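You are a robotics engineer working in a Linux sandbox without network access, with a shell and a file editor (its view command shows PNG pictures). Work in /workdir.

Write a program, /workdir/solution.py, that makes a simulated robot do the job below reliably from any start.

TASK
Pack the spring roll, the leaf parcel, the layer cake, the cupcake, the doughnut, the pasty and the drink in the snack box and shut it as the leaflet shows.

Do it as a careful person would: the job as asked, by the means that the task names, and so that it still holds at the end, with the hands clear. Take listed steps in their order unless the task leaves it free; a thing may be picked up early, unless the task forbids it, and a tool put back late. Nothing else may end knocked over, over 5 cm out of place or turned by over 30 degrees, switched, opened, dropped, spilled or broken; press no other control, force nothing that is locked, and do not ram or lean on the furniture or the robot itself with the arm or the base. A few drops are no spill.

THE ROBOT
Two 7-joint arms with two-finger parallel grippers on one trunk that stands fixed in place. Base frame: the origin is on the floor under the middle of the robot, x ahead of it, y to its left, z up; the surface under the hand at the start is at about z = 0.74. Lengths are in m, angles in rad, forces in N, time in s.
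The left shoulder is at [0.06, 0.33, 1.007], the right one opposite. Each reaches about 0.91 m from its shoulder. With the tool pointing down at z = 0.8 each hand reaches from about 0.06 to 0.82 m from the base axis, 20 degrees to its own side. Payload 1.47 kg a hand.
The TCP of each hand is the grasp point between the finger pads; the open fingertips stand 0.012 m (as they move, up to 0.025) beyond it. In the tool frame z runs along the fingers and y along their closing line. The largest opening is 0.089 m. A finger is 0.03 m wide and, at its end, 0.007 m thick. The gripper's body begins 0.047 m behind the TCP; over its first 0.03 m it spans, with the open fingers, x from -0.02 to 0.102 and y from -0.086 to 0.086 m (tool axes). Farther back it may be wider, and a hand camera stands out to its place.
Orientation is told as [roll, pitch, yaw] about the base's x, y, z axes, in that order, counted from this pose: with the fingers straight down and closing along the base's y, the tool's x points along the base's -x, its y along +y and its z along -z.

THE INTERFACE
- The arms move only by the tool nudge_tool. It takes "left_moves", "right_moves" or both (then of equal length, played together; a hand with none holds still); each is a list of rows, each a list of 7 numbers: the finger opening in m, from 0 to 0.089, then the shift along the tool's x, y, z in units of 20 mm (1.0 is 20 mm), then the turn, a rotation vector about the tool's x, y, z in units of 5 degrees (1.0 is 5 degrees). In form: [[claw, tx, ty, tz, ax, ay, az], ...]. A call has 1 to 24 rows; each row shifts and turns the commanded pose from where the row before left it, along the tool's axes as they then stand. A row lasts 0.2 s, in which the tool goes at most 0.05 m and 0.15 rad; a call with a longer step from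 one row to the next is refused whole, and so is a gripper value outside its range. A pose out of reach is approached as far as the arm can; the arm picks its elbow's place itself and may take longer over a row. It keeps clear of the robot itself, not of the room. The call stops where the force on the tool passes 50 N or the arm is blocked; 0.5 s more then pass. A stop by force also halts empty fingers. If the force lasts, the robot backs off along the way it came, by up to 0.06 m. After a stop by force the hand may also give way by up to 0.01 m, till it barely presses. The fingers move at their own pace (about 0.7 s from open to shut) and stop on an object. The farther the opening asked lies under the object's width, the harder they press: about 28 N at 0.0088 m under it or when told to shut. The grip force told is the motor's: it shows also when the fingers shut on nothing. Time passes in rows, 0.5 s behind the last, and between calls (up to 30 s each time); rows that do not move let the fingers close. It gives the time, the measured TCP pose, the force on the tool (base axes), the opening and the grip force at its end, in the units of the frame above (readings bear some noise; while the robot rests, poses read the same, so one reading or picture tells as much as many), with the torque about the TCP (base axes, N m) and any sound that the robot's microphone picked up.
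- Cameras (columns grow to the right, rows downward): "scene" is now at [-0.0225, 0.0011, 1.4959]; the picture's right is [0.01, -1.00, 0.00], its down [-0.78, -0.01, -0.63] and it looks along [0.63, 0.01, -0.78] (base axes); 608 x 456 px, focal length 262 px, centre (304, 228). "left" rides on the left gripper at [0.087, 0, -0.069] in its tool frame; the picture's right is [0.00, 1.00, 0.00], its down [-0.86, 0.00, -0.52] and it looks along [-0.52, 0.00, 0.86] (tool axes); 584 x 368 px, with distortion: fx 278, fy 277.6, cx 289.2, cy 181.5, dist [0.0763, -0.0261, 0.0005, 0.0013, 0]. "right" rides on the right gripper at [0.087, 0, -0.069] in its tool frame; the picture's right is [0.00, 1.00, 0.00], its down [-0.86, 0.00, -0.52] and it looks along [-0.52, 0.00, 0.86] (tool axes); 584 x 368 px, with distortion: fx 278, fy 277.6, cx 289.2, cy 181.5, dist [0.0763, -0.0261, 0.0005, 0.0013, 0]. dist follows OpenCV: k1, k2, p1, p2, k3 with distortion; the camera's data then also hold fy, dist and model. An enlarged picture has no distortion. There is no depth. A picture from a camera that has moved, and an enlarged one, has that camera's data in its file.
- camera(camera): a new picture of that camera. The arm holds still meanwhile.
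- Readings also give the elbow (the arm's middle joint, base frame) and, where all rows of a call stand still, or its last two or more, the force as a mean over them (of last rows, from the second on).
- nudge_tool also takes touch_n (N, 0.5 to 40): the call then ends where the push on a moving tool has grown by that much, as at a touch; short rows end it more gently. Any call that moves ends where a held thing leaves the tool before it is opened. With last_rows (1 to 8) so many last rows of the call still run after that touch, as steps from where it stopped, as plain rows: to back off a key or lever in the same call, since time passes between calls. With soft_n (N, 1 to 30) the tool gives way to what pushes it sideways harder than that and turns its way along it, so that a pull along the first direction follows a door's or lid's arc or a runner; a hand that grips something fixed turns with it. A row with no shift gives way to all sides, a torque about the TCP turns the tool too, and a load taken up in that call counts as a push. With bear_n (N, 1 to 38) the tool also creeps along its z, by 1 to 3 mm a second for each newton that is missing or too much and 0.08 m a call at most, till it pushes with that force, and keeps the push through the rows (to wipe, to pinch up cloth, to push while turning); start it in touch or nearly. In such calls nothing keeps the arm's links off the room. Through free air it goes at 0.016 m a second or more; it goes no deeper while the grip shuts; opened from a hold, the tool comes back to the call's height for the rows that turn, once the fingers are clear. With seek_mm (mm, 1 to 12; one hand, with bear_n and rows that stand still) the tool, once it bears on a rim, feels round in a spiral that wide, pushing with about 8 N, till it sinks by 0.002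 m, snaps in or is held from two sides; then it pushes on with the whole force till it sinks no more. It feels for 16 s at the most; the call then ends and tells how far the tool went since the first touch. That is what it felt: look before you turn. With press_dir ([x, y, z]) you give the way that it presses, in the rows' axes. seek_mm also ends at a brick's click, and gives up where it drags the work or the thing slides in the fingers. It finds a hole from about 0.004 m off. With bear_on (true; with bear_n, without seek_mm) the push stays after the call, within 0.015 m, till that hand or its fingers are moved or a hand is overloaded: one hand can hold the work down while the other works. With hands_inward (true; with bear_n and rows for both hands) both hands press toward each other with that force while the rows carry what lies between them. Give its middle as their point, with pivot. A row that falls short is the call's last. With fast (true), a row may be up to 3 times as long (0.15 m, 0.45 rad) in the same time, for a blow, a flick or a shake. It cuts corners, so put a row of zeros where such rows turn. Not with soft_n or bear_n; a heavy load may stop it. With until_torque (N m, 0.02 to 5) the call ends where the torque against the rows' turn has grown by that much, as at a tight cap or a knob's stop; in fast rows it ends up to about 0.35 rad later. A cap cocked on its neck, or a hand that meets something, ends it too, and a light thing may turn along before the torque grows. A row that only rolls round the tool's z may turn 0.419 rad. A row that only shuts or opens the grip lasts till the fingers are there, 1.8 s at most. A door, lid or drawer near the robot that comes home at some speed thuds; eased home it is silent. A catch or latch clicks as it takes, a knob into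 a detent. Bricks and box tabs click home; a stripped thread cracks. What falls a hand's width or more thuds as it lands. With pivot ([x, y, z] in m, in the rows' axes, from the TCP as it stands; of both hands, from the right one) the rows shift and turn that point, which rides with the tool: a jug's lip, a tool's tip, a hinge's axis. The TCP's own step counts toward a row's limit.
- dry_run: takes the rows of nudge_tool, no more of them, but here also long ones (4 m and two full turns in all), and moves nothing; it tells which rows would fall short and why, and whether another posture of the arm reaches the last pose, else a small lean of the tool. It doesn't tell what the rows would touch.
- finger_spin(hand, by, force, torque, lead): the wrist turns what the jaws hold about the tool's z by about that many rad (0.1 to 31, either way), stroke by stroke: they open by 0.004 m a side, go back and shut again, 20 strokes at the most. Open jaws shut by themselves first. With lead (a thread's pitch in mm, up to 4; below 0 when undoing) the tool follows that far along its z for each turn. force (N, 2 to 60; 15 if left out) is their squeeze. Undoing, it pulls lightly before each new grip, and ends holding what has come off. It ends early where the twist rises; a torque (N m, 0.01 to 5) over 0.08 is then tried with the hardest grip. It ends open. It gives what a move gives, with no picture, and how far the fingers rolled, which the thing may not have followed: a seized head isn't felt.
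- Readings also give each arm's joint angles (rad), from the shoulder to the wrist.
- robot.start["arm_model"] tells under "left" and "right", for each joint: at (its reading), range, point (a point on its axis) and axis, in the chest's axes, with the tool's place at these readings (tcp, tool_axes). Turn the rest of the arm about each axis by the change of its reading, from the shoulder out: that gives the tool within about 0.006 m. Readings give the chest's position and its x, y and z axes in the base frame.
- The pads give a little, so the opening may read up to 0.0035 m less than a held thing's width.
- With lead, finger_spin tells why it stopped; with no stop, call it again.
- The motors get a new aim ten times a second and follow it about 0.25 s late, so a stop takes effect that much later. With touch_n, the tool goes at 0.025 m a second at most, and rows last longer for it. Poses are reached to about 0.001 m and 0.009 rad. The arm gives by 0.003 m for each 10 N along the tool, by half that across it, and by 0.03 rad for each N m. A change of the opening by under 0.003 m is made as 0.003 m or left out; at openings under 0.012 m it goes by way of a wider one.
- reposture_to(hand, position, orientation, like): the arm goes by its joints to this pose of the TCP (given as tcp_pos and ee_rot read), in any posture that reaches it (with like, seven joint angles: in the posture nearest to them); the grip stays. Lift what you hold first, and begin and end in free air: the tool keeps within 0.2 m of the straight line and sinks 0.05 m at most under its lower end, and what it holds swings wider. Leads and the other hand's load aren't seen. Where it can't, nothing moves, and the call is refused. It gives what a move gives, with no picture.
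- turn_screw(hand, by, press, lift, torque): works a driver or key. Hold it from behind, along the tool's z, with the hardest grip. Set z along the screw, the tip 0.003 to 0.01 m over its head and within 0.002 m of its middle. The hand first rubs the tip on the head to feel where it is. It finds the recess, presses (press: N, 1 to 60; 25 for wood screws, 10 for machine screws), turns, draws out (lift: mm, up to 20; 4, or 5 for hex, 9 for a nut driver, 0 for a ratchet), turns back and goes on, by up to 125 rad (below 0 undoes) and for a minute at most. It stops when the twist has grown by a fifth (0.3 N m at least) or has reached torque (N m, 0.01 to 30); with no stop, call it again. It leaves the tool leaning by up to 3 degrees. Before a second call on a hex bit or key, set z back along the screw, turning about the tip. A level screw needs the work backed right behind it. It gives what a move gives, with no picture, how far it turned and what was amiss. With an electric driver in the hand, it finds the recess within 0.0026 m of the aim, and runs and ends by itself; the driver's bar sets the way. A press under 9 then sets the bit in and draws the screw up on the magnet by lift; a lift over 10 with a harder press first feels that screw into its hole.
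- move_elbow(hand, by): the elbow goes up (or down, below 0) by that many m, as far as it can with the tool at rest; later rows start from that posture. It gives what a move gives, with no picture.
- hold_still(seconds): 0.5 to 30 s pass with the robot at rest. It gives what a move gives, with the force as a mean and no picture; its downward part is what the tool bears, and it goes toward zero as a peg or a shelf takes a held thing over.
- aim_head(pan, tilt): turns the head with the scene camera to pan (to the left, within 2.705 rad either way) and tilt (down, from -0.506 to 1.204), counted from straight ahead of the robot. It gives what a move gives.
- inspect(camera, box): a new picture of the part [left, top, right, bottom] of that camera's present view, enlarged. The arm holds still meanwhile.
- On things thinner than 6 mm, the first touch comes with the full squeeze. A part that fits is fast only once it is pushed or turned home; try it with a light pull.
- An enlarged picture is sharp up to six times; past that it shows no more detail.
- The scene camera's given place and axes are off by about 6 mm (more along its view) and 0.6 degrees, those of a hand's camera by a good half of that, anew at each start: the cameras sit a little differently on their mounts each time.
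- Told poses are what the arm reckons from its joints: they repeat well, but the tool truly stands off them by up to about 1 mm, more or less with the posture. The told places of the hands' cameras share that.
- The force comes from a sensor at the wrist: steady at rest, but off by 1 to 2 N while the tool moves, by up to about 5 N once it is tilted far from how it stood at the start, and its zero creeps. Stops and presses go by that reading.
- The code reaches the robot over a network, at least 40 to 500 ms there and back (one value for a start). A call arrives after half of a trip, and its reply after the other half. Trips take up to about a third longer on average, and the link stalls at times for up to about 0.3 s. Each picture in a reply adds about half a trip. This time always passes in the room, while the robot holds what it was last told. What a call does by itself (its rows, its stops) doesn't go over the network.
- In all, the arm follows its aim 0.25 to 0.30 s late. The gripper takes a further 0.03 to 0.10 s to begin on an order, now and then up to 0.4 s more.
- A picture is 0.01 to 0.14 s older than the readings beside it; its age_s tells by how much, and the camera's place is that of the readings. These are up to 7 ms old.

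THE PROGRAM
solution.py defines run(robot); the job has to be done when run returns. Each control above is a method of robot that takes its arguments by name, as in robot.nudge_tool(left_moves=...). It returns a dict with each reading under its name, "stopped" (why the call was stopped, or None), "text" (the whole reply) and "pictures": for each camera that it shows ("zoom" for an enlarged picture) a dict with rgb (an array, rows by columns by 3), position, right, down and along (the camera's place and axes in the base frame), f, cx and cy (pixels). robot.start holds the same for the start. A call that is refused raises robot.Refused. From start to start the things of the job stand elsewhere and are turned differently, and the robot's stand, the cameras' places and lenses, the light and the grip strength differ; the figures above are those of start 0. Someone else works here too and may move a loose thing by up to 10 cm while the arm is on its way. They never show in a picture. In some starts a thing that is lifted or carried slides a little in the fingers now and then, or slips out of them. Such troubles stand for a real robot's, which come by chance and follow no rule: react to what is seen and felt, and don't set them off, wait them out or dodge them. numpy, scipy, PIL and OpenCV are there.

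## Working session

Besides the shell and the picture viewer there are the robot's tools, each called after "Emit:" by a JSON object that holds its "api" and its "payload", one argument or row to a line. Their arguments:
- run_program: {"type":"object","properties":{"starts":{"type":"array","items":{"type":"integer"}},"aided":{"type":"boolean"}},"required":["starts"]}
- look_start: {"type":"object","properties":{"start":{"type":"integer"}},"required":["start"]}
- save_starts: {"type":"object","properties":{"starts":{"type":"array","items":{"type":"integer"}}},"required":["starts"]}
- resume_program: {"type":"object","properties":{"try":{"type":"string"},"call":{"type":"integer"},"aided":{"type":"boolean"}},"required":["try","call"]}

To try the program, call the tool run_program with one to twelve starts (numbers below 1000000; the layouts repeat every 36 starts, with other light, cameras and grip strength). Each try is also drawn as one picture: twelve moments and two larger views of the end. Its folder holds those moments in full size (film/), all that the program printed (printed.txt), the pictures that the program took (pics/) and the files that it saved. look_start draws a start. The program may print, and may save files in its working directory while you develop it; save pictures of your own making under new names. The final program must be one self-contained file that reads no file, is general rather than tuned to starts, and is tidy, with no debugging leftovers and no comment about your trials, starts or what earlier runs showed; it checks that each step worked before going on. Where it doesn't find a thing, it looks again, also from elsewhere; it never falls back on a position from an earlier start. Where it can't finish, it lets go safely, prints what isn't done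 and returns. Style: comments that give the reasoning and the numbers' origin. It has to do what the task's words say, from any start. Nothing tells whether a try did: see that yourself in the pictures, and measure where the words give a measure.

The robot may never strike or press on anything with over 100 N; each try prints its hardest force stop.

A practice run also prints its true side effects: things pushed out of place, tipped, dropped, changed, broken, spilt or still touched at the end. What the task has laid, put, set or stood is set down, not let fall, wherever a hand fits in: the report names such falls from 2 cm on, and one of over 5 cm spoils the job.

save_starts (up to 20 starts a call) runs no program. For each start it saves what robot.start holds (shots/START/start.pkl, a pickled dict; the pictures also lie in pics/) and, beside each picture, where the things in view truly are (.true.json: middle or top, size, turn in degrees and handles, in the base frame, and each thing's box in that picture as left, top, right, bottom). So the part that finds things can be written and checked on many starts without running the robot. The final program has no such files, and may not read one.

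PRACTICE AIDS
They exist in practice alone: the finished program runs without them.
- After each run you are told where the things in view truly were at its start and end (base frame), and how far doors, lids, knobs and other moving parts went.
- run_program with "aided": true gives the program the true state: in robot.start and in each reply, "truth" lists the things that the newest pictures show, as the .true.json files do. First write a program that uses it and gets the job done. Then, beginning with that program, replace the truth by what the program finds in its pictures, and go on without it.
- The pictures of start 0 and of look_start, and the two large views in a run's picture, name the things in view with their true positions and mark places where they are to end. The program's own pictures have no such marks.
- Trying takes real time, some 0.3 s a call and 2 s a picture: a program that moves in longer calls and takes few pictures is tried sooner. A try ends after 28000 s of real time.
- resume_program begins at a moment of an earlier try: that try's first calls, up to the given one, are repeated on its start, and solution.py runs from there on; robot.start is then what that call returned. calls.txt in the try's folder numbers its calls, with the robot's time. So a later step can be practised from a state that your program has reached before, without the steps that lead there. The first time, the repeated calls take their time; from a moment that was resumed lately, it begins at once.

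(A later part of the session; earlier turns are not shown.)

```bash
cd /workdir/dev; cat p2_see.py p3_things.py p4_plan.py
```

```text
# ---------------------------------------------------------------- pictures

class View:
    """A picture with its lens bend taken out, and the pose of its camera (x right, y down, z along)."""

    def __init__(self, picture, mount=np.eye(4)):
        self.rgb = np.ascontiguousarray(picture["rgb"])
        f = picture["f"]
        self.K = np.array([[f, 0, picture["cx"] - .5], [0, picture.get("fy", f), picture["cy"] - .5], [0, 0, 1]])
        self.frame = np.ones(self.rgb.shape[:2], np.float32)  # 1 where there is picture
        if picture.get("dist") is not None:
            self.rgb, self.frame = (cv2.undistort(image, self.K, np.array(picture["dist"])) for image in (self.rgb, self.frame))
        self.frame = cv2.erode(self.frame, np.ones((5, 5)), borderValue=0)
        self.told = shift(*picture["position"])
        self.told[:3, :3] = np.transpose([picture["right"], picture["down"], picture["along"]])
        self.pose = self.told @ mount
        self.slopes = {}

    def project(self, points):
        """Columns and rows of these points; those behind the camera land far outside."""
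        X = (points - self.pose[:3, 3]) @ self.pose[:3, :3]
        return (X @ self.K.T)[..., :2] / np.maximum(X[..., 2:], 1e-3)

    def on_level(self, pixels, z):
        rays = np.c_[pixels, np.ones(len(pixels))] @ (self.pose[:3, :3] @ inverse(self.K)).T
        return self.pose[:3, 3] + rays * (z - self.pose[2, 3]) / np.minimum(rays[:, 2:], -1e-3)

    def sample(self, image, points):
        """The values of a float image at a grid of points; 0 outside."""
        return cv2.remap(image, self.project(points).astype(np.float32), None, cv2.INTER_LINEAR)

    def shows(self, points, slabs, grow=0.0, short=0.0):
        """Whether a grid of points lies in the picture, with no slab in the line of sight up to short before them."""
        clear = self.sample(self.frame, points) > .99
        rays = points - self.pose[:3, 3]
        end = 1 - short / np.linalg.norm(rays, axis=-1)
        for pose, half, _ in slabs:
            origin, ray = (self.pose[:3, 3] - pose[:3, 3]) @ pose[:3, :3], rays @ pose[:3, :3] + 1e-12
            middle, reach = -origin / ray, (half + grow) / np.abs(ray)
            clear &= np.maximum((middle - reach).max(-1), 0) > np.minimum((middle + reach).min(-1), end)
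        return clear

    def edge_strength(self, pixels, normals, blur):
        """0 to 1: how sharply the brightness changes across the given lines, blur pixels round them."""
        if blur not in self.slopes:
            grey = cv2.GaussianBlur(np.log(self.rgb.mean(2, dtype=np.float32) + 12), (0, 0), .8)
            gx, gy = np.gradient(grey)[::-1]
            size = gx * gx + gy * gy + .02 ** 2  # 2 % a pixel is about the grain: weaker slopes fade out
            tensor = np.dstack([gx * gx - gy * gy, 2 * gx * gy]) / size[..., None]  # by the doubled angle
            self.slopes[blur] = cv2.GaussianBlur(tensor * np.minimum(size, .15 ** 2)[..., None] ** .25 / .15 ** .5, (0, 0), blur)
        T = cv2.remap(self.slopes[blur], pixels.astype(np.float32), None, cv2.INTER_LINEAR)
        nx, ny = normals[..., 0], normals[..., 1]
        return (T[..., 0] * (nx * nx - ny * ny) + T[..., 1] * 2 * nx * ny) / (nx * nx + ny * ny + 1e-12)


def outline(*lines, spacing=.008):
    """Short pieces (N, 2, 3) along these chains of corners."""
    pieces = []
    for line in map(np.array, lines):
        for a, b in zip(line, line[1:]):
            points = np.linspace(a, b, max(2, round(np.linalg.norm(b - a) / spacing) + 1))
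            pieces += list(zip(points, points[1:]))
    return np.array(pieces)


def edge_score(view, pieces, poses, size):
    """Mean edge strength along the pieces for each of the poses; size (m) is how far off an edge still counts."""
    points = apply(poses, pieces.reshape(-1, 3))
    ends = view.project(points).reshape(len(poses), -1, 2, 2)
    scale = view.K[0, 0] / np.linalg.norm(points[len(poses) // 2].mean(0) - view.pose[:3, 3])
    along = ends[:, :, 1] - ends[:, :, 0]
    return view.edge_strength(ends.mean(2), along[..., ::-1] * [1, -1], max(.7, 2 ** round(np.log2(size * scale)))).mean(1)


def nudged(pose, steps):
    """The pose moved by each (shift, rotation vector) of steps, in its own axes."""
    T = np.tile(np.eye(4), (len(steps), 1, 1))
    T[:, :3, :3], T[:, :3, 3] = Rotation.from_rotvec(steps[:, 3:]).as_matrix(), steps[:, :3]
    return pose @ T


def fit_edges(view, pieces, pose, reach, step, finest=.0004, stay=0.0):
    """The pose at which the pieces lie best on the picture's edges, within reach (three shifts, three turns)
    of the given one: a grid search, then finer ones round its best places. Gives the pose and its score.
    stay (score a square metre) keeps it from drifting along edges that leave a direction open."""
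    unit = np.r_[np.ones(3), np.ones(3) / np.abs(pieces[..., :2]).max()]
    free = np.array(reach) > 0

    def grid(counts, size):
        return np.stack(np.meshgrid(*[np.arange(-n, n + 1) for n in counts]), -1).reshape(-1, 6) * size * unit

    def worth(poses, size):
        return edge_score(view, pieces, poses, size / 2) - stay * np.square(poses[:, :3, 3] - pose[:3, 3]).sum(1)

    poses = nudged(pose, grid(np.round(reach / unit / step), step))
    scores = np.concatenate([worth(part, step) for part in np.array_split(poses, len(poses) // 2000 + 1)])
    results = []
    for _ in range(4):
        best, size = poses[scores.argmax()], step
        scores[np.linalg.norm(poses[:, :3, 3] - best[:3, 3], axis=1) < 1.5 * step] = -1
        while size > finest:
            size /= 2
            near = nudged(best, grid(2 * free, size))
            score = worth(near, size)
            best = near[score.argmax()]
        results.append((best, score.max()))
    return max(results, key=lambda r: r[1])


# ---------------------------------------------------------------- the box and the leaflet
# Box axes: origin on the table under the floor's middle, x toward the lid's hinge, y to the left.
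# The sizes are those of the card, taken from close pictures.

RIM = .071      # the walls' height
BACK = .074     # from the middle to the front wall and to the back wall, which carries the hinge
LID = .145      # from the hinge to the tuck flap's crease
FLAP = .065
CREASE = .0975  # from the middle to a wing's crease; the side walls stand from 0.101 to 0.106
WING = [(.0085, 0), (.022, .005), (.0355, .017), (.047, .035), (.0625, .063), (.0625, .118), (0, .14)]  # out, along lid


def lid_frame(box, lid):
    """On the hinge, z along the lid; lid is 0 upright and 90 degrees shut."""
    return box @ shift(BACK, 0, RIM) @ turn(y=-lid)


def wing_frame(box, lid, fold, side):
    return lid_frame(box, lid) @ shift(y=side * CREASE) @ turn(z=side * fold)


def flap_frame(box, lid, fold):
    return lid_frame(box, lid) @ shift(z=LID) @ turn(y=-fold)


def both_sides(*lines):
    return [np.array(line) * [1, side, 1] for line in lines for side in (1, -1)]


SHARP_EDGES = outline(*both_sides(  # the tray's rim, corners and foot, and the wings' outline
    [(-.073, .014, RIM), (-.073, .105, RIM)], [(-BACK, .1055, RIM), (-BACK, .1055, 0), (-BACK, 0, 0)],
    [(-BACK, .1068, RIM), (BACK, .1068, RIM)], [(-BACK, .101, RIM), (BACK, .101, RIM)],
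    [(-BACK, .1055, 0), (BACK, .1055, 0)], [(BACK, CREASE + s, RIM + t) for s, t in WING]))
BOX_EDGES = np.concatenate([SHARP_EDGES, outline(*both_sides(  # with the shaded creases inside, and the flap
    [(-.05, .1, .002), (.073, .1, .002), (.073, 0, .002)], [(.073, .1, .002), (.073, .1, RIM)],
    [(BACK, y, RIM + LID + z) for y, z in ((.093, 0), (.093, .044), (.087, .059), (.072, FLAP), (0, FLAP))]))])
# What a shut box shows from the front: a dark seam along each side of the lid, and the front wall's edges and thumb
# notch. A wing that stays outside covers its seam, and a flap that stays outside covers the notch.
SHUT_SIGNS = [outline(*[[(-.07, side * y, RIM), (.07, side * y, RIM)] for y in (.0983, .1012)]) for side in (1, -1)] + [
    outline(*both_sides([(-BACK, .014, RIM), (-BACK, .1055, RIM), (-BACK, .1055, 0), (-BACK, 0, 0)])),
    outline([(-BACK, .0115 * np.cos(a), RIM - .0115 * np.sin(a)) for a in np.linspace(.3, np.pi - .3, 8)])]

LEAFLET = turn(y=30 * DEG)  # the board, 0.42 by 0.305, leans back; origin in the middle of its foot
LEAFLET_EDGES = outline(*[apply(LEAFLET, [(0, y, z) for y, z in line]) for line in (
    [(-.21, .004), (.21, .004), (.21, .304), (-.21, .304), (-.21, .004)],
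    [(-.085, .016), (-.184, .016), (-.184, .085), (-.085, .085), (-.085, .016)],
    *([(-.201, z), (.201, z)] for z in (.1005, .187)), *([(y, .013), (y, .274)] for y in (-.067, .067)),
    *([(y + .052, .066), (y + .017, .092), (y - .052, .067), (y - .052, .042), (y - .018, .017), (y + .052, .044),
       (y + .052, .066)] for y in (0, .135)))], spacing=.012)


# ---------------------------------------------------------------- the food
# Sizes are from close pictures. tips: how high the fingertips stay while they hold it. squeeze: how far under
# its width the fingers are sent; that gives 1 to 3 N (the first, third, fourth and fifth give 0.6 N a mm).
# spots: in box axes, where it is set down, then where it is pushed to. The gripper only fits over the
# middle of the box, so the first five are pushed out to the sides and the back; the last two fill the middle.
# shuns: a grip that is the last resort. A sideways lean bears on the stiff parcel's edges and loosens as it settles;
# the pasty's ends are pointed.

Food = namedtuple("Food", "length width height corner tips squeeze spots shuns", defaults=[None])
FOODS = {
    "spring roll": Food(.078, .032, .026, .008, .010, .0035, [(-.017, .018), (-.017, .073)]),
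    "leaf parcel": Food(.070, .030, .025, .008, .010, .0009, [(.006, -.02), (.035, -.02), (.035, -.073)], "lean"),
    "layer cake": Food(.056, .030, .024, .002, .009, .002, [(-.035, -.02), (-.035, -.073)]),
    "cupcake": Food(.048, .048, .038, .024, .009, .005, [(0, -.013), (.046, -.028)]),
    "doughnut": Food(.054, .054, .021, .027, .003, .0055, [(-.003, .009), (.043, .027)]),
    "pasty": Food(.072, .032, .021, .016, .006, .0014, [(-.026, .022)], "ends"),
    "drink": Food(.055, .055, .040, .0275, .027, .003, [(-.027, -.026)]),
}
# How else a food may lie after a fall, where that changes its looks: (degrees rolled about x, its foot's height).
TOPPLED = {"layer cake": [(90, .015)], "cupcake": [(75, .018)], "doughnut": [(90, .027), (180, .021)], "drink": [(79, .02)]}
FLOOR = .002  # the top of the box's floor


def rests(name):
    """The poses in which the food lies on a level with its middle over the origin, the upright one first."""
    return [shift(0, FOODS[name].height / 2 * np.sin(roll * DEG), foot) @ turn(x=roll * DEG)
            for roll, foot in [(0, 0), *TOPPLED.get(name, [])]]


# ---------------------------------------------------------------- keeping clear

class Stuck(Exception):
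    """The job can't go on; the message says why."""


def slab(pose, low, high, corner=0.0):
    """A block between two corners in the axes of pose; its upright edges may be rounded."""
    return pose @ shift(*np.add(low, high) / 2), np.subtract(high, low) / 2, corner


def clearance(slabs, centres, radii):
    """The least distance between the balls (the last axis of centres) and the slabs."""
    least = np.inf
    for pose, half, corner in slabs:
        out = np.abs((centres - pose[:3, 3]) @ pose[:3, :3]) - half
        flat = np.hypot(np.maximum(out[..., 0] + corner, 0), np.maximum(out[..., 1] + corner, 0)) - corner
        least = np.minimum(least, (np.hypot(np.maximum(flat, 0), np.maximum(out[..., 2], 0)) - radii).min(-1))
    return least


def food_balls(food, pose):
    """Balls that fill a food lying at pose."""
    r, end = max(food.width, food.height) / 2, (food.length - food.width) / 2
    return np.c_[apply(pose, [(x, 0, food.height / 2) for x in (-end, 0, end)]), [r] * 3]


class Scene:
    """Where things were last seen."""

    def __init__(self, box):
        self.bench = self.box = box
        self.leaflet = None
        self.foods = {}
        self.lost = set()  # foods that have been out of sight or out of the fingers, and may have toppled
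        self.folds = 0.0, 0.0, 0.0  # of the lid, its wings and its flap

    def room(self):
        """The table, the wall at its right end and the other job's things on its left, each with a margin."""
        slabs = [slab(shift(z=TABLE), (-2, -2, -1), (2, 2, -.004)),
                 slab(self.bench, (-2, -1, -1), (2, -.55, 2)),
                 slab(self.bench, (-.4, .4, 0), (.5, 1.5, .09)), slab(self.bench, (.18, .46, 0), (.5, 1.5, .38))]
        if self.leaflet is None:  # until it has been measured, keep off the whole corner that it stands in
            return slabs + [slab(self.bench, (.11, -.6, 0), (.5, -.03, .29))]
        return slabs + [slab(self.leaflet @ LEAFLET, (-.005, -.215, 0), (.02, .215, .313))]

    def tray(self):
        return [slab(self.box, (x - .001, -.106, 0), (x + .001, .106, RIM)) for x in (-BACK, BACK)] \
            + [slab(self.box, (-BACK, y - .003, 0), (BACK, y + .003, RIM)) for y in (-.103, .103)]

    def lid(self):
        lid, wings, flap = self.folds
        return [slab(lid_frame(self.box, lid), (-.002, -.1, 0), (.002, .1, LID)),
                slab(flap_frame(self.box, lid, flap), (-.002, -.093, 0), (.002, .093, FLAP))] \
            + [slab(wing_frame(self.box, lid, wings, side) @ shift(y=side * .031), (-.002, -.031, .01), (.002, .031, .14))
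               for side in (1, -1)]

    def food_slabs(self, without=None):
        foods = [(FOODS[name], pose) for name, pose in self.foods.items() if name != without]
        return [slab(pose, (-f.length / 2, -f.width / 2, 0), (f.length / 2, f.width / 2, f.height), f.corner)
                for f, pose in foods]

    def slabs(self, without=None):
        return self.room() + self.tray() + self.lid() + self.food_slabs(without)

    def in_box(self, name):
        """The food's pose in box axes if it lies in the box, else None."""
        pose = inverse(self.box) @ self.foods.get(name, shift(9))
        return pose if abs(pose[0, 3]) < BACK and abs(pose[1, 3]) < .1 else None

    def forget(self, name):
        self.foods.pop(name, None)
        self.lost.add(name)

    def move_box(self, box):
        """What is in the box goes with it."""
        self.foods = {name: pose if self.in_box(name) is None else box @ self.in_box(name)
                      for name, pose in self.foods.items()}
        self.box = box

    def with_box(self, box):
        """The scene as it would be with the box at another place."""
        other = copy(self)
        other.move_box(box)
        return other


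LEVERS = np.array([.5, .5, .3, .4, .2, .2, .1])  # about how far the hand goes for a radian of each joint


class Planner:
    """Finds postures and ways between them that touch nothing."""

    def __init__(self, rig):
        self.rig = rig

    def postures(self, hand, ways, balls, slabs, least=.001):
        """ways: (N, K) tool poses, each row to be passed on straight lines; balls: the hand and its load, which
        have to stay the distance least off the slabs.
        Gives for each way the best first posture and its cost, which is infinite where there is none."""
        arm = self.rig.arm[hand]
        best, costs = np.zeros((len(ways), 7)), np.full(len(ways), np.inf)
        spare = clearance(slabs, apply(ways, balls[:, :3]), balls[:, 3]).min(1)
        free = np.flatnonzero(spare > least)
        for swivel in (-.7, -.35, 0, .35, .7) if len(free) else ():
            first, good = arm.solve(ways[free, 0], swivel)
            q, strain = first, np.zeros(len(free))
            for k in range(ways.shape[1]):
                last, (q, there) = q, arm.follow(q, ways[free, k])
                centres, radii = arm.shape(q, balls[:0])
                good &= there & arm.sound(q) & (clearance(slabs, centres, radii) > .015)
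                # Fast joints mean a singular wrist; an elbow that swings inward nears the head and the other arm.
                strain = np.maximum(strain, np.abs(q - last).max(-1) + 5 * np.maximum(.24 - arm.side * centres[:, 3, 1], 0))
            cost = np.where(good, strain + .3 * abs(swivel) + .01 / (spare[free] - least + .002), np.inf)
            better = cost < costs[free]
            best[free[better]], costs[free[better]] = first[better], cost[better]
        return best, costs

    def open_to(self, hand, way, balls, slabs, least):
        """Whether the arm can pass these tool poses from where it is without a touch."""
        arm, q = self.rig.arm[hand], self.rig.joints(hand)
        for pose in way:
            q, there = arm.follow(q, pose)
            if not there or np.minimum(q - arm.low, arm.high - q).min() < .01 or clearance(slabs, *arm.shape(q, balls)) < least:
                return False
        return True

    def spare(self, hand, q, balls, slabs):
        """The clearance of postures q from the slabs and from the other arm."""
        other = OTHER[hand]
        centres, radii = self.rig.arm[hand].shape(q, balls)
        theirs, sizes = self.rig.arm[other].shape(self.rig.joints(other), hand_balls(self.rig.gap[other]))
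        apart = np.linalg.norm(centres[..., None, radii > .0075, :] - theirs[sizes > .0075, None], axis=-1) \
            - radii[radii > .0075] - sizes[sizes > .0075, None]
        return np.minimum(clearance(slabs, centres, radii), apart.min((-1, -2)) - .02)

    def routes(self, hand, q, balls, slabs, margin):
        """Lists of postures that lead to q with the joints moving evenly from one to the next. A swing is less
        exact than rows, so its clearance has to grow from that of the two ends up to margin, over 0.4 m."""
        arm, start = self.rig.arm[hand], self.rig.joints(hand)
        balls = np.r_[balls, [[.094, 0, -.084, .03]]]  # the camera's corners, which may sweep round
        ends = np.array([start, q])
        least = self.spare(hand, ends, balls, slabs) - .004

        def length(a, b):
            return np.linalg.norm((b - a) * LEVERS, axis=-1)

        def extend(a, b):
            """The last clear posture on the way from a to b, and whether that is b."""
            way = np.linspace(a, b, 3 + int(np.abs(b - a).max() / .08))
            need = np.minimum((least + margin * length(way[:, None], ends) / .4).min(1), margin)
            clear = self.spare(hand, way, balls, slabs) > need
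            return way[max(np.argmin(np.r_[clear, False]) - 1, 0)], clear.all()

        def shorten(route):
            if len(route) == 1:
                return []
            far = next(i for i in range(len(route) - 1, 0, -1) if i == 1 or extend(route[0], route[i])[1])
            return [route[far]] + shorten(route[far:])

        if extend(start, q)[1]:
            yield [q]
        # Else two trees grow from the ends, toward postures between them with the tool drawn up, back or aside.
        chance = np.random.default_rng(0)
        between = start + chance.choice([0, 0, .5, 1, 1], (900, 1)) * (q - start)
        poses = arm.tool(between)
        poses[:, :3, 3] += chance.uniform([-.35, -.35, 0], [.08, .35, .35], (900, 3)) * chance.choice([.15, .5, 1], (900, 1)) ** [1, 1, .2]
        stops, there = arm.follow(between, poses, 8)
        trees = [[[start]], [[q]]]
        for stop in stops[there & arm.sound(stops)]:
            branches = []
            for tree in trees:
                branch = tree[length(np.array([branch[-1] for branch in tree]), stop).argmin()]
                stop, met = extend(branch[-1], stop)
                branches.append(branch + [stop])
                tree.append(branches[-1])
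            if met:
                route = branches[0] + branches[1][-2::-1]
                yield shorten(route if route[0] is start else route[::-1])
            trees.reverse()

    def travel(self, hand, q, goal, balls, slabs):
        """Takes the hand to posture q (tool pose goal); the robot may refuse a way, then the next is tried."""
        for margin in (.04, .04, .025, .025):
            before = self.rig.joints(hand)
            found = self.routes(hand, q, balls, slabs, margin)
            routes = list(islice(found, 1))
            if routes and len(routes[0]) > 1:
                routes += islice(found, 6)
                routes.sort(key=lambda route: (np.linalg.norm(np.diff([before] + route, axis=0) * LEVERS, axis=1) + .1).sum())
            for route in chain(routes, islice(found, 6)):
                if all(self.rig.swing(hand, stop) for stop in route[:-1]) and self.rig.swing(hand, q, goal):
                    return True
                if np.abs(self.rig.joints(hand) - before).max() > .01:
                    break
        return False
```

```bash
cd /workdir/dev; cat p5a_food.py p5_eyes.py dbg.py dbg2.py
```

```text
# ---------------------------------------------------------------- finding the food
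# A tint is (log red / green, log blue / green), counted from the table's own, which takes the camera's colour cast
# out. From light to shade each surface moves along a line of tints; these were read off close pictures.
# profile: of the part that has the colour, (height, how far it lies inside the food's outline) in mm.

Look = namedtuple("Look", "tints profile")
PLAIN = (-.03, .08), (.13, -.27)  # the table and the card
LOOKS = {  # the surest colours first
    "leaf parcel": Look(((-.35, -.45), (-.62, -.92)), ((2, 3), (7, 1.5), (17, 1), (21, 2.5), (24, 7))),
    "drink": Look(((-.3, .35), (-.9, .6)), ((40, 4),)),
    "layer cake": Look(((.7, .13), (1.25, .2)), ((23, 1),)),
    "spring roll": Look(((.29, -.58), (.45, -.8)), ((2, 4), (11, 1), (21, 3), (24, 9))),
    "pasty": Look(((.13, -.48), (.26, -.85)), ((7, 2), (14, 8), (21, 12))),
    "cupcake": Look(((.2, .18), (.42, .22)), ((22, 1), (32, 3), (39, 11))),
    "doughnut": Look(((.14, .02), (.5, -.3)), ((11, 1.5), (15, 2), (19, 5.5))),
}
GRID = np.stack(np.meshgrid(*[np.arange(-64, 65) * .001] * 2), -1)  # the patch that a food is measured on

Sighting = namedtuple("Sighting", "pose match share")  # how well outline and colour agree; how much of it is in view


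def tints(view):
    logs = np.log(cv2.GaussianBlur(view.rgb.astype(np.float32), (0, 0), 1) + 2)
    return logs[..., ::2] - logs[..., 1:2]


def colour_masks(view, table):
    """For each food, the pixels whose tint is nearest to its line, without specks, thin fringes and holes."""
    tint, distances = tints(view) - np.float32(table), []
    for a, b in np.float32([look.tints for look in LOOKS.values()] + [PLAIN]):
        along = np.clip((tint - a) @ (b - a) / ((b - a) @ (b - a)), 0, 1)
        distances.append(cv2.magnitude(*cv2.split(tint - a - along[..., None] * (b - a))))
    nearest, masks = np.argmin(distances, 0), {}
    cake, cupcake, doughnut = (list(LOOKS).index(name) for name in ("layer cake", "cupcake", "doughnut"))
    nearest[(view.rgb.max(2) < 12) & (nearest != doughnut)] = len(LOOKS)  # only its chocolate is ever nearly black
    # Glare pales the cake's top to the cupcake's pink. Yet at a like brightness it has only half the blue to its red.
    _, pink = cv2.connectedComponents(cv2.morphologyEx(np.uint8(nearest == cupcake), cv2.MORPH_OPEN, np.ones((3, 3))))
    border = .015 + tint[..., 0] * (.18 + view.rgb[..., 0] / 800)
    nearest[(pink > 0) & (np.bincount(pink.ravel(), (tint[..., 1] - border).ravel()) < 0)[pink]] = cake
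    for number, name in enumerate(LOOKS):
        mask = cv2.morphologyEx(np.uint8(nearest == number), cv2.MORPH_OPEN, np.ones((3, 3)))
        masks[name] = np.zeros(mask.shape, np.float32)
        for blob in cv2.findContours(mask, cv2.RETR_EXTERNAL, cv2.CHAIN_APPROX_SIMPLE)[0]:
            cv2.fillConvexPoly(masks[name], cv2.convexHull(blob), 1)
    return masks


def shows_dough(name, pose):
    """A toppled doughnut is told by its underside, which has the colours of the roll and the pasty."""
    return name == "doughnut" and not upright(pose)


def colour_hull(name, pose):
    """Points round the part of a food at this pose that has the colour."""
    food, angles = FOODS[name], (np.arange(32) + .5) * np.pi / 16
    out = np.c_[np.cos(angles), np.sin(angles)]
    core = np.sign(out) * (food.length / 2 - food.corner, food.width / 2 - food.corner)
    points = np.concatenate([np.c_[core + (food.corner - inset) * out, np.full(len(out), height)]
                             for height, inset in np.divide(LOOKS[name].profile, 1000)])
    if shows_dough(name, pose):
        points[:, 2] = food.height - points[:, 2]
    return apply(pose, points)


def colour_of(masks, name, pose):
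    return np.maximum(masks["spring roll"], masks["pasty"]) if shows_dough(name, pose) else masks[name]


def looks_round(name, pose):
    return FOODS[name].length == FOODS[name].width and (upright(pose) or upside_down(pose))


def outside(points, corners):
    """How far the points lie outside the convex figure round the corners."""
    figure = corners[cv2.convexHull(np.float32(corners), returnPoints=False)[:, 0]]
    normals = (np.roll(figure, -1, 0) - figure)[:, ::-1] * [1, -1]
    return ((points @ normals.T - (figure * normals).sum(1)) / np.linalg.norm(normals, axis=1)).max(-1)


def fit_food(view, masks, name, guess, slabs, headings=(0,)):
    """Lays the food's outline on the rim of its colour, near the pose guess. Where the rim runs along something
    that may hide the food, it isn't used; what the rest leaves open stays as guessed. headings: the turns
    from the guess to begin at; with none, the guess is only judged."""
    hull, mask = colour_hull(name, guess), colour_of(masks, name, guess)
    middle = hull.mean(0)
    patch, eye = middle + np.dstack([GRID, np.zeros(GRID.shape[:2])]), view.pose[:3, 3] - middle
    clear = view.shows(patch, slabs, grow=.002)
    colour = np.uint8(view.sample(mask, patch) > .5)
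    if name == "drink":  # a lamp mirrored in its foil may cut the blue in two, by a stripe a centimetre wide
        colour = cv2.morphologyEx(colour, cv2.MORPH_CLOSE, np.ones((17, 17)))
    count, blobs, stats, _ = cv2.connectedComponentsWithStats(colour & clear)
    if count < 2:
        return Sighting(guess, 0, 0)
    colour = blobs == 1 + stats[1:, cv2.CC_STAT_AREA].argmax()
    clear &= colour | (view.sample(sum(masks.values()) - mask, patch) < .1)
    rim = colour & (cv2.erode(np.uint8(colour), None) == 0) & (cv2.erode(np.uint8(clear), np.ones((5, 5)), borderValue=0) > 0)

    def move(place):
        return shift(*place[:2]) @ turn(z=place[2])

    def figure(place):
        """The hull as the camera sees it against the patch."""
        rays = apply(move(place), hull - middle) - eye
        return eye[:2] - rays[:, :2] * eye[2] / np.minimum(rays[:, 2:], -1e-3)

    def errors(place, start):
        return np.r_[outside(GRID[rim], figure(place)), (place - start) * [.2, .2, 1 if looks_round(name, guess) else .005]] / .001

    starts = [np.r_[GRID[colour].mean(0) * (len(headings) > 1), angle] for angle in headings]
    fits = [least_squares(errors, start, args=[start], loss="soft_l1", x_scale=[1, 1, 30], xtol=1e-3, max_nfev=20)
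            for start in starts]
    place = min(fits, key=lambda fit: fit.cost).x if fits else np.zeros(3)
    shape = outside(GRID, figure(place)) < 0
    return Sighting(shift(*middle) @ move(place) @ shift(*-middle) @ guess,
                    (shape & colour).sum() / max(((shape & clear) | colour).sum(), 1), (shape & clear).sum() / max(shape.sum(), 1))


def finger_slabs(tool, gap):
    """The pads, and the links that stand out behind them."""
    return [slab(tool @ turn(z=angle), (-.016, gap / 2 + .002, -.09), (.016, gap / 2 + wide, tip_depth(gap) - back))
            for angle in (0, np.pi) for wide, back in ((.008, 0), (.018, .016), (.04, .05))]


FINGER_EDGES = outline(*both_sides(  # the open fingertips as the hand's camera sees them, in tool axes
    [(.016, .0514, -.001), (.016, .0514, .0105), (.016, .0464, .0105)], [(.013, .0444, .0105), (-.012, .0444, .0105)],
    [(-.014, .0444, .008), (-.014, .0444, -.025)]), spacing=.0015)


def camera_mount(picture):
    """How a hand's camera sits off its told pose, from where it sees its own open fingers."""
    view = View(picture)
    edges = apply(inverse(CAMERA), FINGER_EDGES.reshape(-1, 3)).reshape(-1, 2, 3)
    return inverse(fit_edges(view, edges, view.told, [.012, .012, .012, 0, 0, .001], .002, .0001)[0]) @ view.told


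def fit_box(view, guess, slabs):
    """The open box's pose within a centimetre of the guess, and its score; None if too little of it is in view."""
    there = Scene(guess)
    pieces = SHARP_EDGES[view.shows(apply(guess, SHARP_EDGES.mean(1))[None], there.tray() + there.lid() + slabs, short=.015)[0]]
    if len(pieces) >= 50:  # fewer, and they may all run one way
        return fit_edges(view, pieces, guess, [.009, .009, 0, 0, 0, .05], .003, stay=.6 / len(pieces) / .004 ** 2)


class Eyes:
    """Takes the pictures, and keeps the scene up to date with them."""

    def __init__(self, rig):
        self.rig, pictures = rig, rig.now["pictures"]
        self.mount = {"scene": np.eye(4), **{hand: camera_mount(pictures[hand]) for hand in HANDS}}
        self.scene = Scene(self.first_sight(View(pictures["scene"])))
        top = apply(self.scene.bench, np.dstack([*np.mgrid[-.34:.3:.005, -.5:.38:.005], np.zeros((128, 176))]))
        views = {camera: View(pictures[camera], mount) for camera, mount in self.mount.items()}
        self.table = {camera: np.median(view.sample(tints(view), top)[view.shows(top, [])], 0) for camera, view in views.items()}
        for camera, view in views.items():
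            self.read(camera, view)

    def view(self, camera):
        return View(self.rig.call("camera", camera=camera)["pictures"][camera], self.mount[camera])

    def first_sight(self, view):
        """Seeks the box all over the table in front; if it doesn't show, the hands rise and part."""
        for spread in (.3, .4, None):
            box, score = fit_edges(view, BOX_EDGES, shift(.56, 0, TABLE), [.2, .26, 0, 0, 0, .15], .012)
            if score > .32:  # the box gives about 0.5, anything else 0.2
                return box
            if spread is None:
                raise Stuck("the box can't be found")
            for hand in HANDS:
                self.rig.glide(hand, shift(*self.rig.aim[hand][:2, 3], 1.1) @ DOWN)
                self.rig.glide(hand, shift(.35, SIDE[hand] * spread, 1.1) @ DOWN)
            view = self.view("scene")

    def robot_slabs(self, camera):
        """The parts of the robot that may stand in this camera's view."""
        slabs = []
        for hand in HANDS:
            tool, gap = self.rig.pose(hand), self.rig.gap[hand]
            slabs += finger_slabs(tool, gap)
            if hand != camera:
                centres, radii = self.rig.arm[hand].shape(self.rig.joints(hand), hand_balls(gap)[-6:])
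                slabs += [slab(shift(*c), [-r] * 3, [r] * 3, r) for c, r in zip(centres, radii * 1.1)]
        return slabs

    @staticmethod
    def differs(view, old, new):
        """Whether a new sighting says more than the old: a camera errs by up to 3 % of its distance."""
        return apart(old, new) >= .04 * (apart(view.pose, new) - .25)

    def find_box(self, view, hiding):
        """Tells whether the picture agrees with where the box is now taken to be."""
        scene, hiding = self.scene, hiding + self.scene.food_slabs()
        here = fit_box(view, scene.box, hiding)
        if here is None:
            return True
        away = fit_box(view, fit_edges(view, BOX_EDGES, scene.box, [.12, .12, 0, 0, 0, .15], .012, .003)[0], hiding)
        box, score = away if away and away[1] > here[1] + .08 else here
        if score > .42 and self.differs(view, scene.box, box):
            scene.move_box(box)
        return score > .35

    def find_leaflet(self, camera):
        view = self.view(camera)
        pose, score = fit_edges(view, LEAFLET_EDGES, self.scene.bench @ shift(.19, -.33), [.09, .11, 0, 0, 0, .22], .012)
        print('leaflet', (inverse(self.scene.bench) @ pose)[:2, 3].round(3), round(heading(pose) / DEG, 1), round(score, 2))  #D
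        if score > .2:
            self.scene.leaflet = pose
        self.read(camera, view)

    def resting(self, x, y):
        """A pose on the table, or on the box's floor."""
        u, v = (inverse(self.scene.box) @ [x, y, 0, 1])[:2]
        return shift(x, y, TABLE + FLOOR * (abs(u) < BACK and abs(v) < .1))

    def patches(self, view, masks, name, rest):
        """Poses under the three largest patches of the food's colour that could be it, by their size and place."""
        food, (_, _, stats, centres) = FOODS[name], cv2.connectedComponentsWithStats(np.uint8(colour_of(masks, name, rest)))
        points = view.on_level(centres, TABLE + colour_hull(name, rest)[:, 2].mean())
        size = stats[:, cv2.CC_STAT_AREA] * np.square(points - view.pose[:3, 3]).sum(1) / view.K[0, 0] ** 2
        u, v, _ = apply(inverse(self.scene.bench), points).T
        likely = (size > .15 * food.length * food.width) & (u > -.36) & (u < .45) & (v > -.56) & (v < .4)
        return [self.resting(*points[i, :2]) for i in np.argsort(-size) if i > 0 and likely[i]][:3]

    def seek(self, view, masks, name, slabs):
        """Sightings of the food on each patch of its colour, in each way that it may lie."""
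        old = self.scene.foods.get(name)
        for rest in rests(name)[:None if name in self.scene.lost else 1]:
            level = upright(rest) or upside_down(rest)
            turns = [0] if looks_round(name, rest) else np.array([0, 45, -45, 90] if level else [0, 35, -35, 70, -70]) * DEG
            for place in self.patches(view, masks, name, rest):
                if old is not None and apart(old, place) > .14:  # no one moves it by more than 0.1
                    continue
                # On its side, its coloured end has to face the camera. Where both ways fit, upright is likelier.
                facing = (view.pose - place)[:3, 3] / apart(view.pose, place) * (-1 if shows_dough(name, rest) else 1)
                yaw = np.arctan2(facing[0], -facing[1]) if not level else 0 if old is None else heading(old)
                sight = fit_food(view, masks, name, place @ turn(z=yaw) @ rest, slabs, turns)
                if level or facing @ sight.pose[:3, 2] > .3:
                    yield sight._replace(match=sight.match - .03 * (not upright(rest)))

    def read(self, camera, view, held=None):
        """Books what the picture shows; gives the names of the foods in it. The one in the hand is left out."""
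        scene, hiding = self.scene, self.robot_slabs(camera)
        if not any(scene.folds) and not self.find_box(view, hiding) and camera != "scene":
            self.find_box(self.view("scene"), self.robot_slabs("scene"))
        hiding += scene.room()[2:] + scene.tray() + scene.lid()
        masks, seen, clear_sights = colour_masks(view, self.table[camera]), set(), []
        for name in (name for name in LOOKS if name != held):
            old, slabs = scene.foods.get(name), hiding + scene.food_slabs(name)
            sights = [] if old is None else [fit_food(view, masks, name, old, slabs)]
            if sights and sights[0].match > .6 and sights[0].share > .25 and apart(old, sights[0].pose) < .01:
                seen.add(name)
            else:
                sights = list(self.seek(view, masks, name, slabs))
            for sight in sights: self.log(name, 'old' if name in seen else 'new', sight, view)  #D
            # A food matches its outline by 0.8 or more unless it is far off; glow and shadow by 0.65 at most.
            clear_sights += [(name, sight) for sight in sights if sight.match > .72 and sight.share > .6]
        booked = {}
        for name, sight in sorted(clear_sights, key=lambda item: -item[1].match):
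            if name not in booked and all(apart(sight.pose, pose) > .022 for pose in booked.values()):
                booked[name] = sight.pose
                if name not in scene.foods or self.differs(view, scene.foods[name], sight.pose):
                    scene.foods[name] = sight.pose
        return seen | set(booked)

    def look(self, camera):
        return self.read(camera, self.view(camera))

    def sag(self, hand, name, pose):
        """How far the food has slid down in the fingers; None if it has left them. pose: the tool's, in its axes."""
        view, held, drops = self.view(hand), self.rig.aim[hand] @ inverse(pose), np.arange(16) * .002
        masks, fingers = colour_masks(view, self.table[hand]), finger_slabs(self.rig.aim[hand], self.rig.gap[hand])
        matches = [fit_food(view, masks, name, shift(z=-drop) @ held, fingers, ()).match for drop in drops]
        self.matches = matches  #D
        # Where the picture leaves it open, the lesser slide counts; where it shows nothing, the fingers' force.
        drop = drops[np.argmax(matches - 2 * drops)] if max(matches) > .5 else 0.0
        if (max(matches) <= .5 or drop > .016) and self.rig.empty(hand):
            self.scene.forget(name)
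            self.read(hand, view)
            return None
        self.scene.foods[name] = shift(z=-drop) @ held
        self.read(hand, view, name)
        return drop

    def sees_shut(self, hand):
        view = self.view(hand)
        self.scene.move_box(fit_edges(view, np.concatenate(SHUT_SIGNS), self.scene.box, [.04, .02, 0, 0, 0, .08], .004)[0])
        print('shut', *['%.2f' % edge_score(view, sign, self.scene.box[None], .001)[0] for sign in SHUT_SIGNS])  #D
        return min(edge_score(view, sign, self.scene.box[None], .001)[0] for sign in SHUT_SIGNS) > .35

    def log(self, *a): pass  #D


import pickle
AM={'left': {'at': [1.38963, -0.52674, -0.99065, 2.23559, -0.45867, 1.25, -2.51851], 'range': [[-3.05433, 3.05433], [-2.02458, 2.05949], [-3.05433, 3.05433], [-0.05236, 3.15905], [-3.05433, 3.05433], [-1.65806, 3.10669], [-3.05433, 3.05433]], 'point': [[0.06, 0.33, 0.0], [0.06, 0.33, 0.0], [0.0335, 0.4749, 0.2533], [0.0811, 0.4583, 0.2678], [0.383, 0.2839, 0.2253], [0.383, 0.2839, 0.2253], [0.4446, 0.2396, 0.1282]], 'axis': [[0.0, 0.0, -1.0], [0.9836, 0.1802, 0.0], [0.0906, -0.4944, -0.8645], [0.4088, 0.81, -0.4204], [-0.7706, 0.5532, 0.3165], [0.5831, 0.8124, -0.0004], [0.0012, -0.0004, 1.0]], 'slides': [False, False, False, False, False, False, False], 'tcp': [0.4444, 0.2397, -0.0216], 'tool_axes': [[-1.0, -0.0006, 0.0012], [-0.0006, 1.0, 0.0004], [-0.0012, 0.0004, -1.0]]}, 'right': {'at': [1.49802, -0.4016, -0.89448, 2.03104, -0.31643, 1.37706, -2.43578], 'range': [[-3.05433, 3.05433], [-2.02458, 2.05949], [-3.05433, 3.05433], [-0.05236, 3.15905], [-3.05433, 3.05433], [-1.65806, 3.10669], [-3.05433, 3.05433]], 'point': [[0.06, -0.33, 0.0], [0.06, -0.33, 0.0], [0.0517, -0.4442, 0.2697], [0.0947, -0.4171, 0.2825], [0.3768, -0.2081, 0.29], [0.3768, -0.2081, 0.29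], [0.4349, -0.1586, 0.1932]], 'axis': [[0.0, 0.0, 1.0], [-0.9974, 0.0727, 0.0], [-0.0284, -0.3899, 0.9204], [-0.5721, 0.7614, 0.3049], [0.747, 0.6372, -0.1895], [-0.6491, 0.7607, -0.0007], [0.0028, 0.0015, -1.0]], 'slides': [False, False, False, False, False, False, False], 'tcp': [0.4353, -0.1583, 0.0434], 'tool_axes': [[-1.0, -0.0005, -0.0028], [-0.0005, 1.0, 0.0015], [0.0028, 0.0015, -1.0]]}}
TRUTH={}
_call=Rig.call
def _dbg_call(self,name,**a):
    try: r=_call(self,name,**a)
    except self.robot.Refused as e:
        print('   !! refused',name,str(e)[:200]); raise
    for t in r.get('truth') or []: TRUTH[t['name']]=t
    for l in r['text'].split('\n'):
        if any(k in l for k in('leant','stopped','sound','heard','short','reach')) and 'as much as was asked' not in l and 'left the tool' not in l: print('   !! t=%.0f'%r.get('t',-1),l[:l.find(';')][:110])
    return r
Rig.call=_dbg_call
_init=Rig.__init__
def _dbg_init(self,robot):
    if 'arm_model' not in robot.start: robot.start['arm_model']=AM
    for t in robot.start.get('truth') or []: TRUTH[t['name']]=t
    _init(self,robot)
Rig.__init__=_dbg_init
def angs(rig,tag,cams=('scene',)):
    if not TRUTH: return
    for k in list(TRUTH):
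        if 'now' in TRUTH[k]: del TRUTH[k]
    for c in cams: rig.call('camera',camera=c)
    g=lambda n:TRUTH.get('snack box '+n,{}).get('now')
    b=TRUTH.get('snack box',{})
    f=TRUTH.get('snack box tuck flap')
    if f: tag+=' [lid %.1f]'%np.degrees(np.arccos(min(1,(f['pivot'][2]-.811)/.145)))
    print(tag,'flap',g('tuck flap'),'W',g('left lid wing'),g('right lid wing'),'box',*b.get('centre')[:2],b.get('yaw'),b.get('tilt'),'F',*rig.now['left_force'],'|',*rig.now['right_force'])

def tell(self, name, tag):
    if name not in self.scene.foods: print('  ',tag,'not seen'); return
    P = inverse(self.scene.box) @ self.scene.foods[name]
    B = inverse(self.scene.bench) @ self.scene.box
    t=TRUTH.get(name); b=TRUTH.get('snack box'); x=''
    if t and b:
        TB=shift(*b['centre'][:2],TABLE)@turn(z=b['yaw']*DEG+np.pi/2); e=(inverse(TB)@np.r_[t['centre'],1])[:2]-P[:2,3]; eb=(TB-self.scene.box)[:2,3]
        if np.abs(e).max()>.004: x+=' true+%s'%(e*1000).round()
        if np.abs(eb).max()>.003: x+=' box+%s'%(eb*1000).round()
        if t['tilt']>3: x+=' TILT %s'%t['tilt']
    f=FOODS[name]
    k=int(np.argmin([np.linalg.norm(P[:2,3]-g) for g in f.spots])); e=(P[:2,3]-f.spots[k])*1000; a=wrap(heading(P),np.pi)/DEG*(f.length>f.width)
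    print(' '+tag[0]+(' %d,%d/%d'%(*e,a) if np.abs(e).max()>4 or abs(a)>5 else '')+x,end='' if k<len(f.spots)-1 else ' t%d\n'%self.rig.now['t'])


def report(eyes):
    if not TRUTH: return
    sc=eyes.scene; b=TRUTH['snack box']
    print('survey t%d box'%eyes.rig.now['t'],((sc.box[:2,3]-b['centre'][:2])*1e3).round(),*['%s %s'%(n[:4],('%.0f'%(np.linalg.norm(sc.foods[n][:2,3]-TRUTH[n]['centre'][:2])*1e3) if n in TRUTH else '?') if n in sc.foods else 'MISS') for n in FOODS])


LOG=[]
_view=Eyes.view
def _dbg_view(self,camera):
    import sys
    v=_view(self,camera); fs=[]; f=sys._getframe(1); L={}
    while f and len(fs)<3:
        if f.f_code.co_name not in('look',): fs.append(f.f_code.co_name); L={**{k:f.f_locals[k] for k in('name','stage','pose') if k in f.f_locals},**L}
        f=f.f_back
    sc=getattr(self,'scene',None); r=self.rig
    e=dict(tag=' '.join(fs[:2]+[str(L.get('name','')),str(L.get('stage',''))]),camera=camera,truth=dict(TRUTH),seen=[t['name'] for t in r.now.get('truth') or []],aim=dict(r.aim),gap=dict(r.gap),
           now={k:x for k,x in r.now.items() if k not in('pictures','truth','arm_model')},scene=sc and dict(box=sc.box,bench=sc.bench,leaflet=sc.leaflet,foods=dict(sc.foods),folds=sc.folds))
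    if fs[0]=='sag': e['grip']=L['pose']
    LOG.append(e); pickle.dump(LOG,open('log.pkl','wb'))
    return v
Eyes.view=_dbg_view
```

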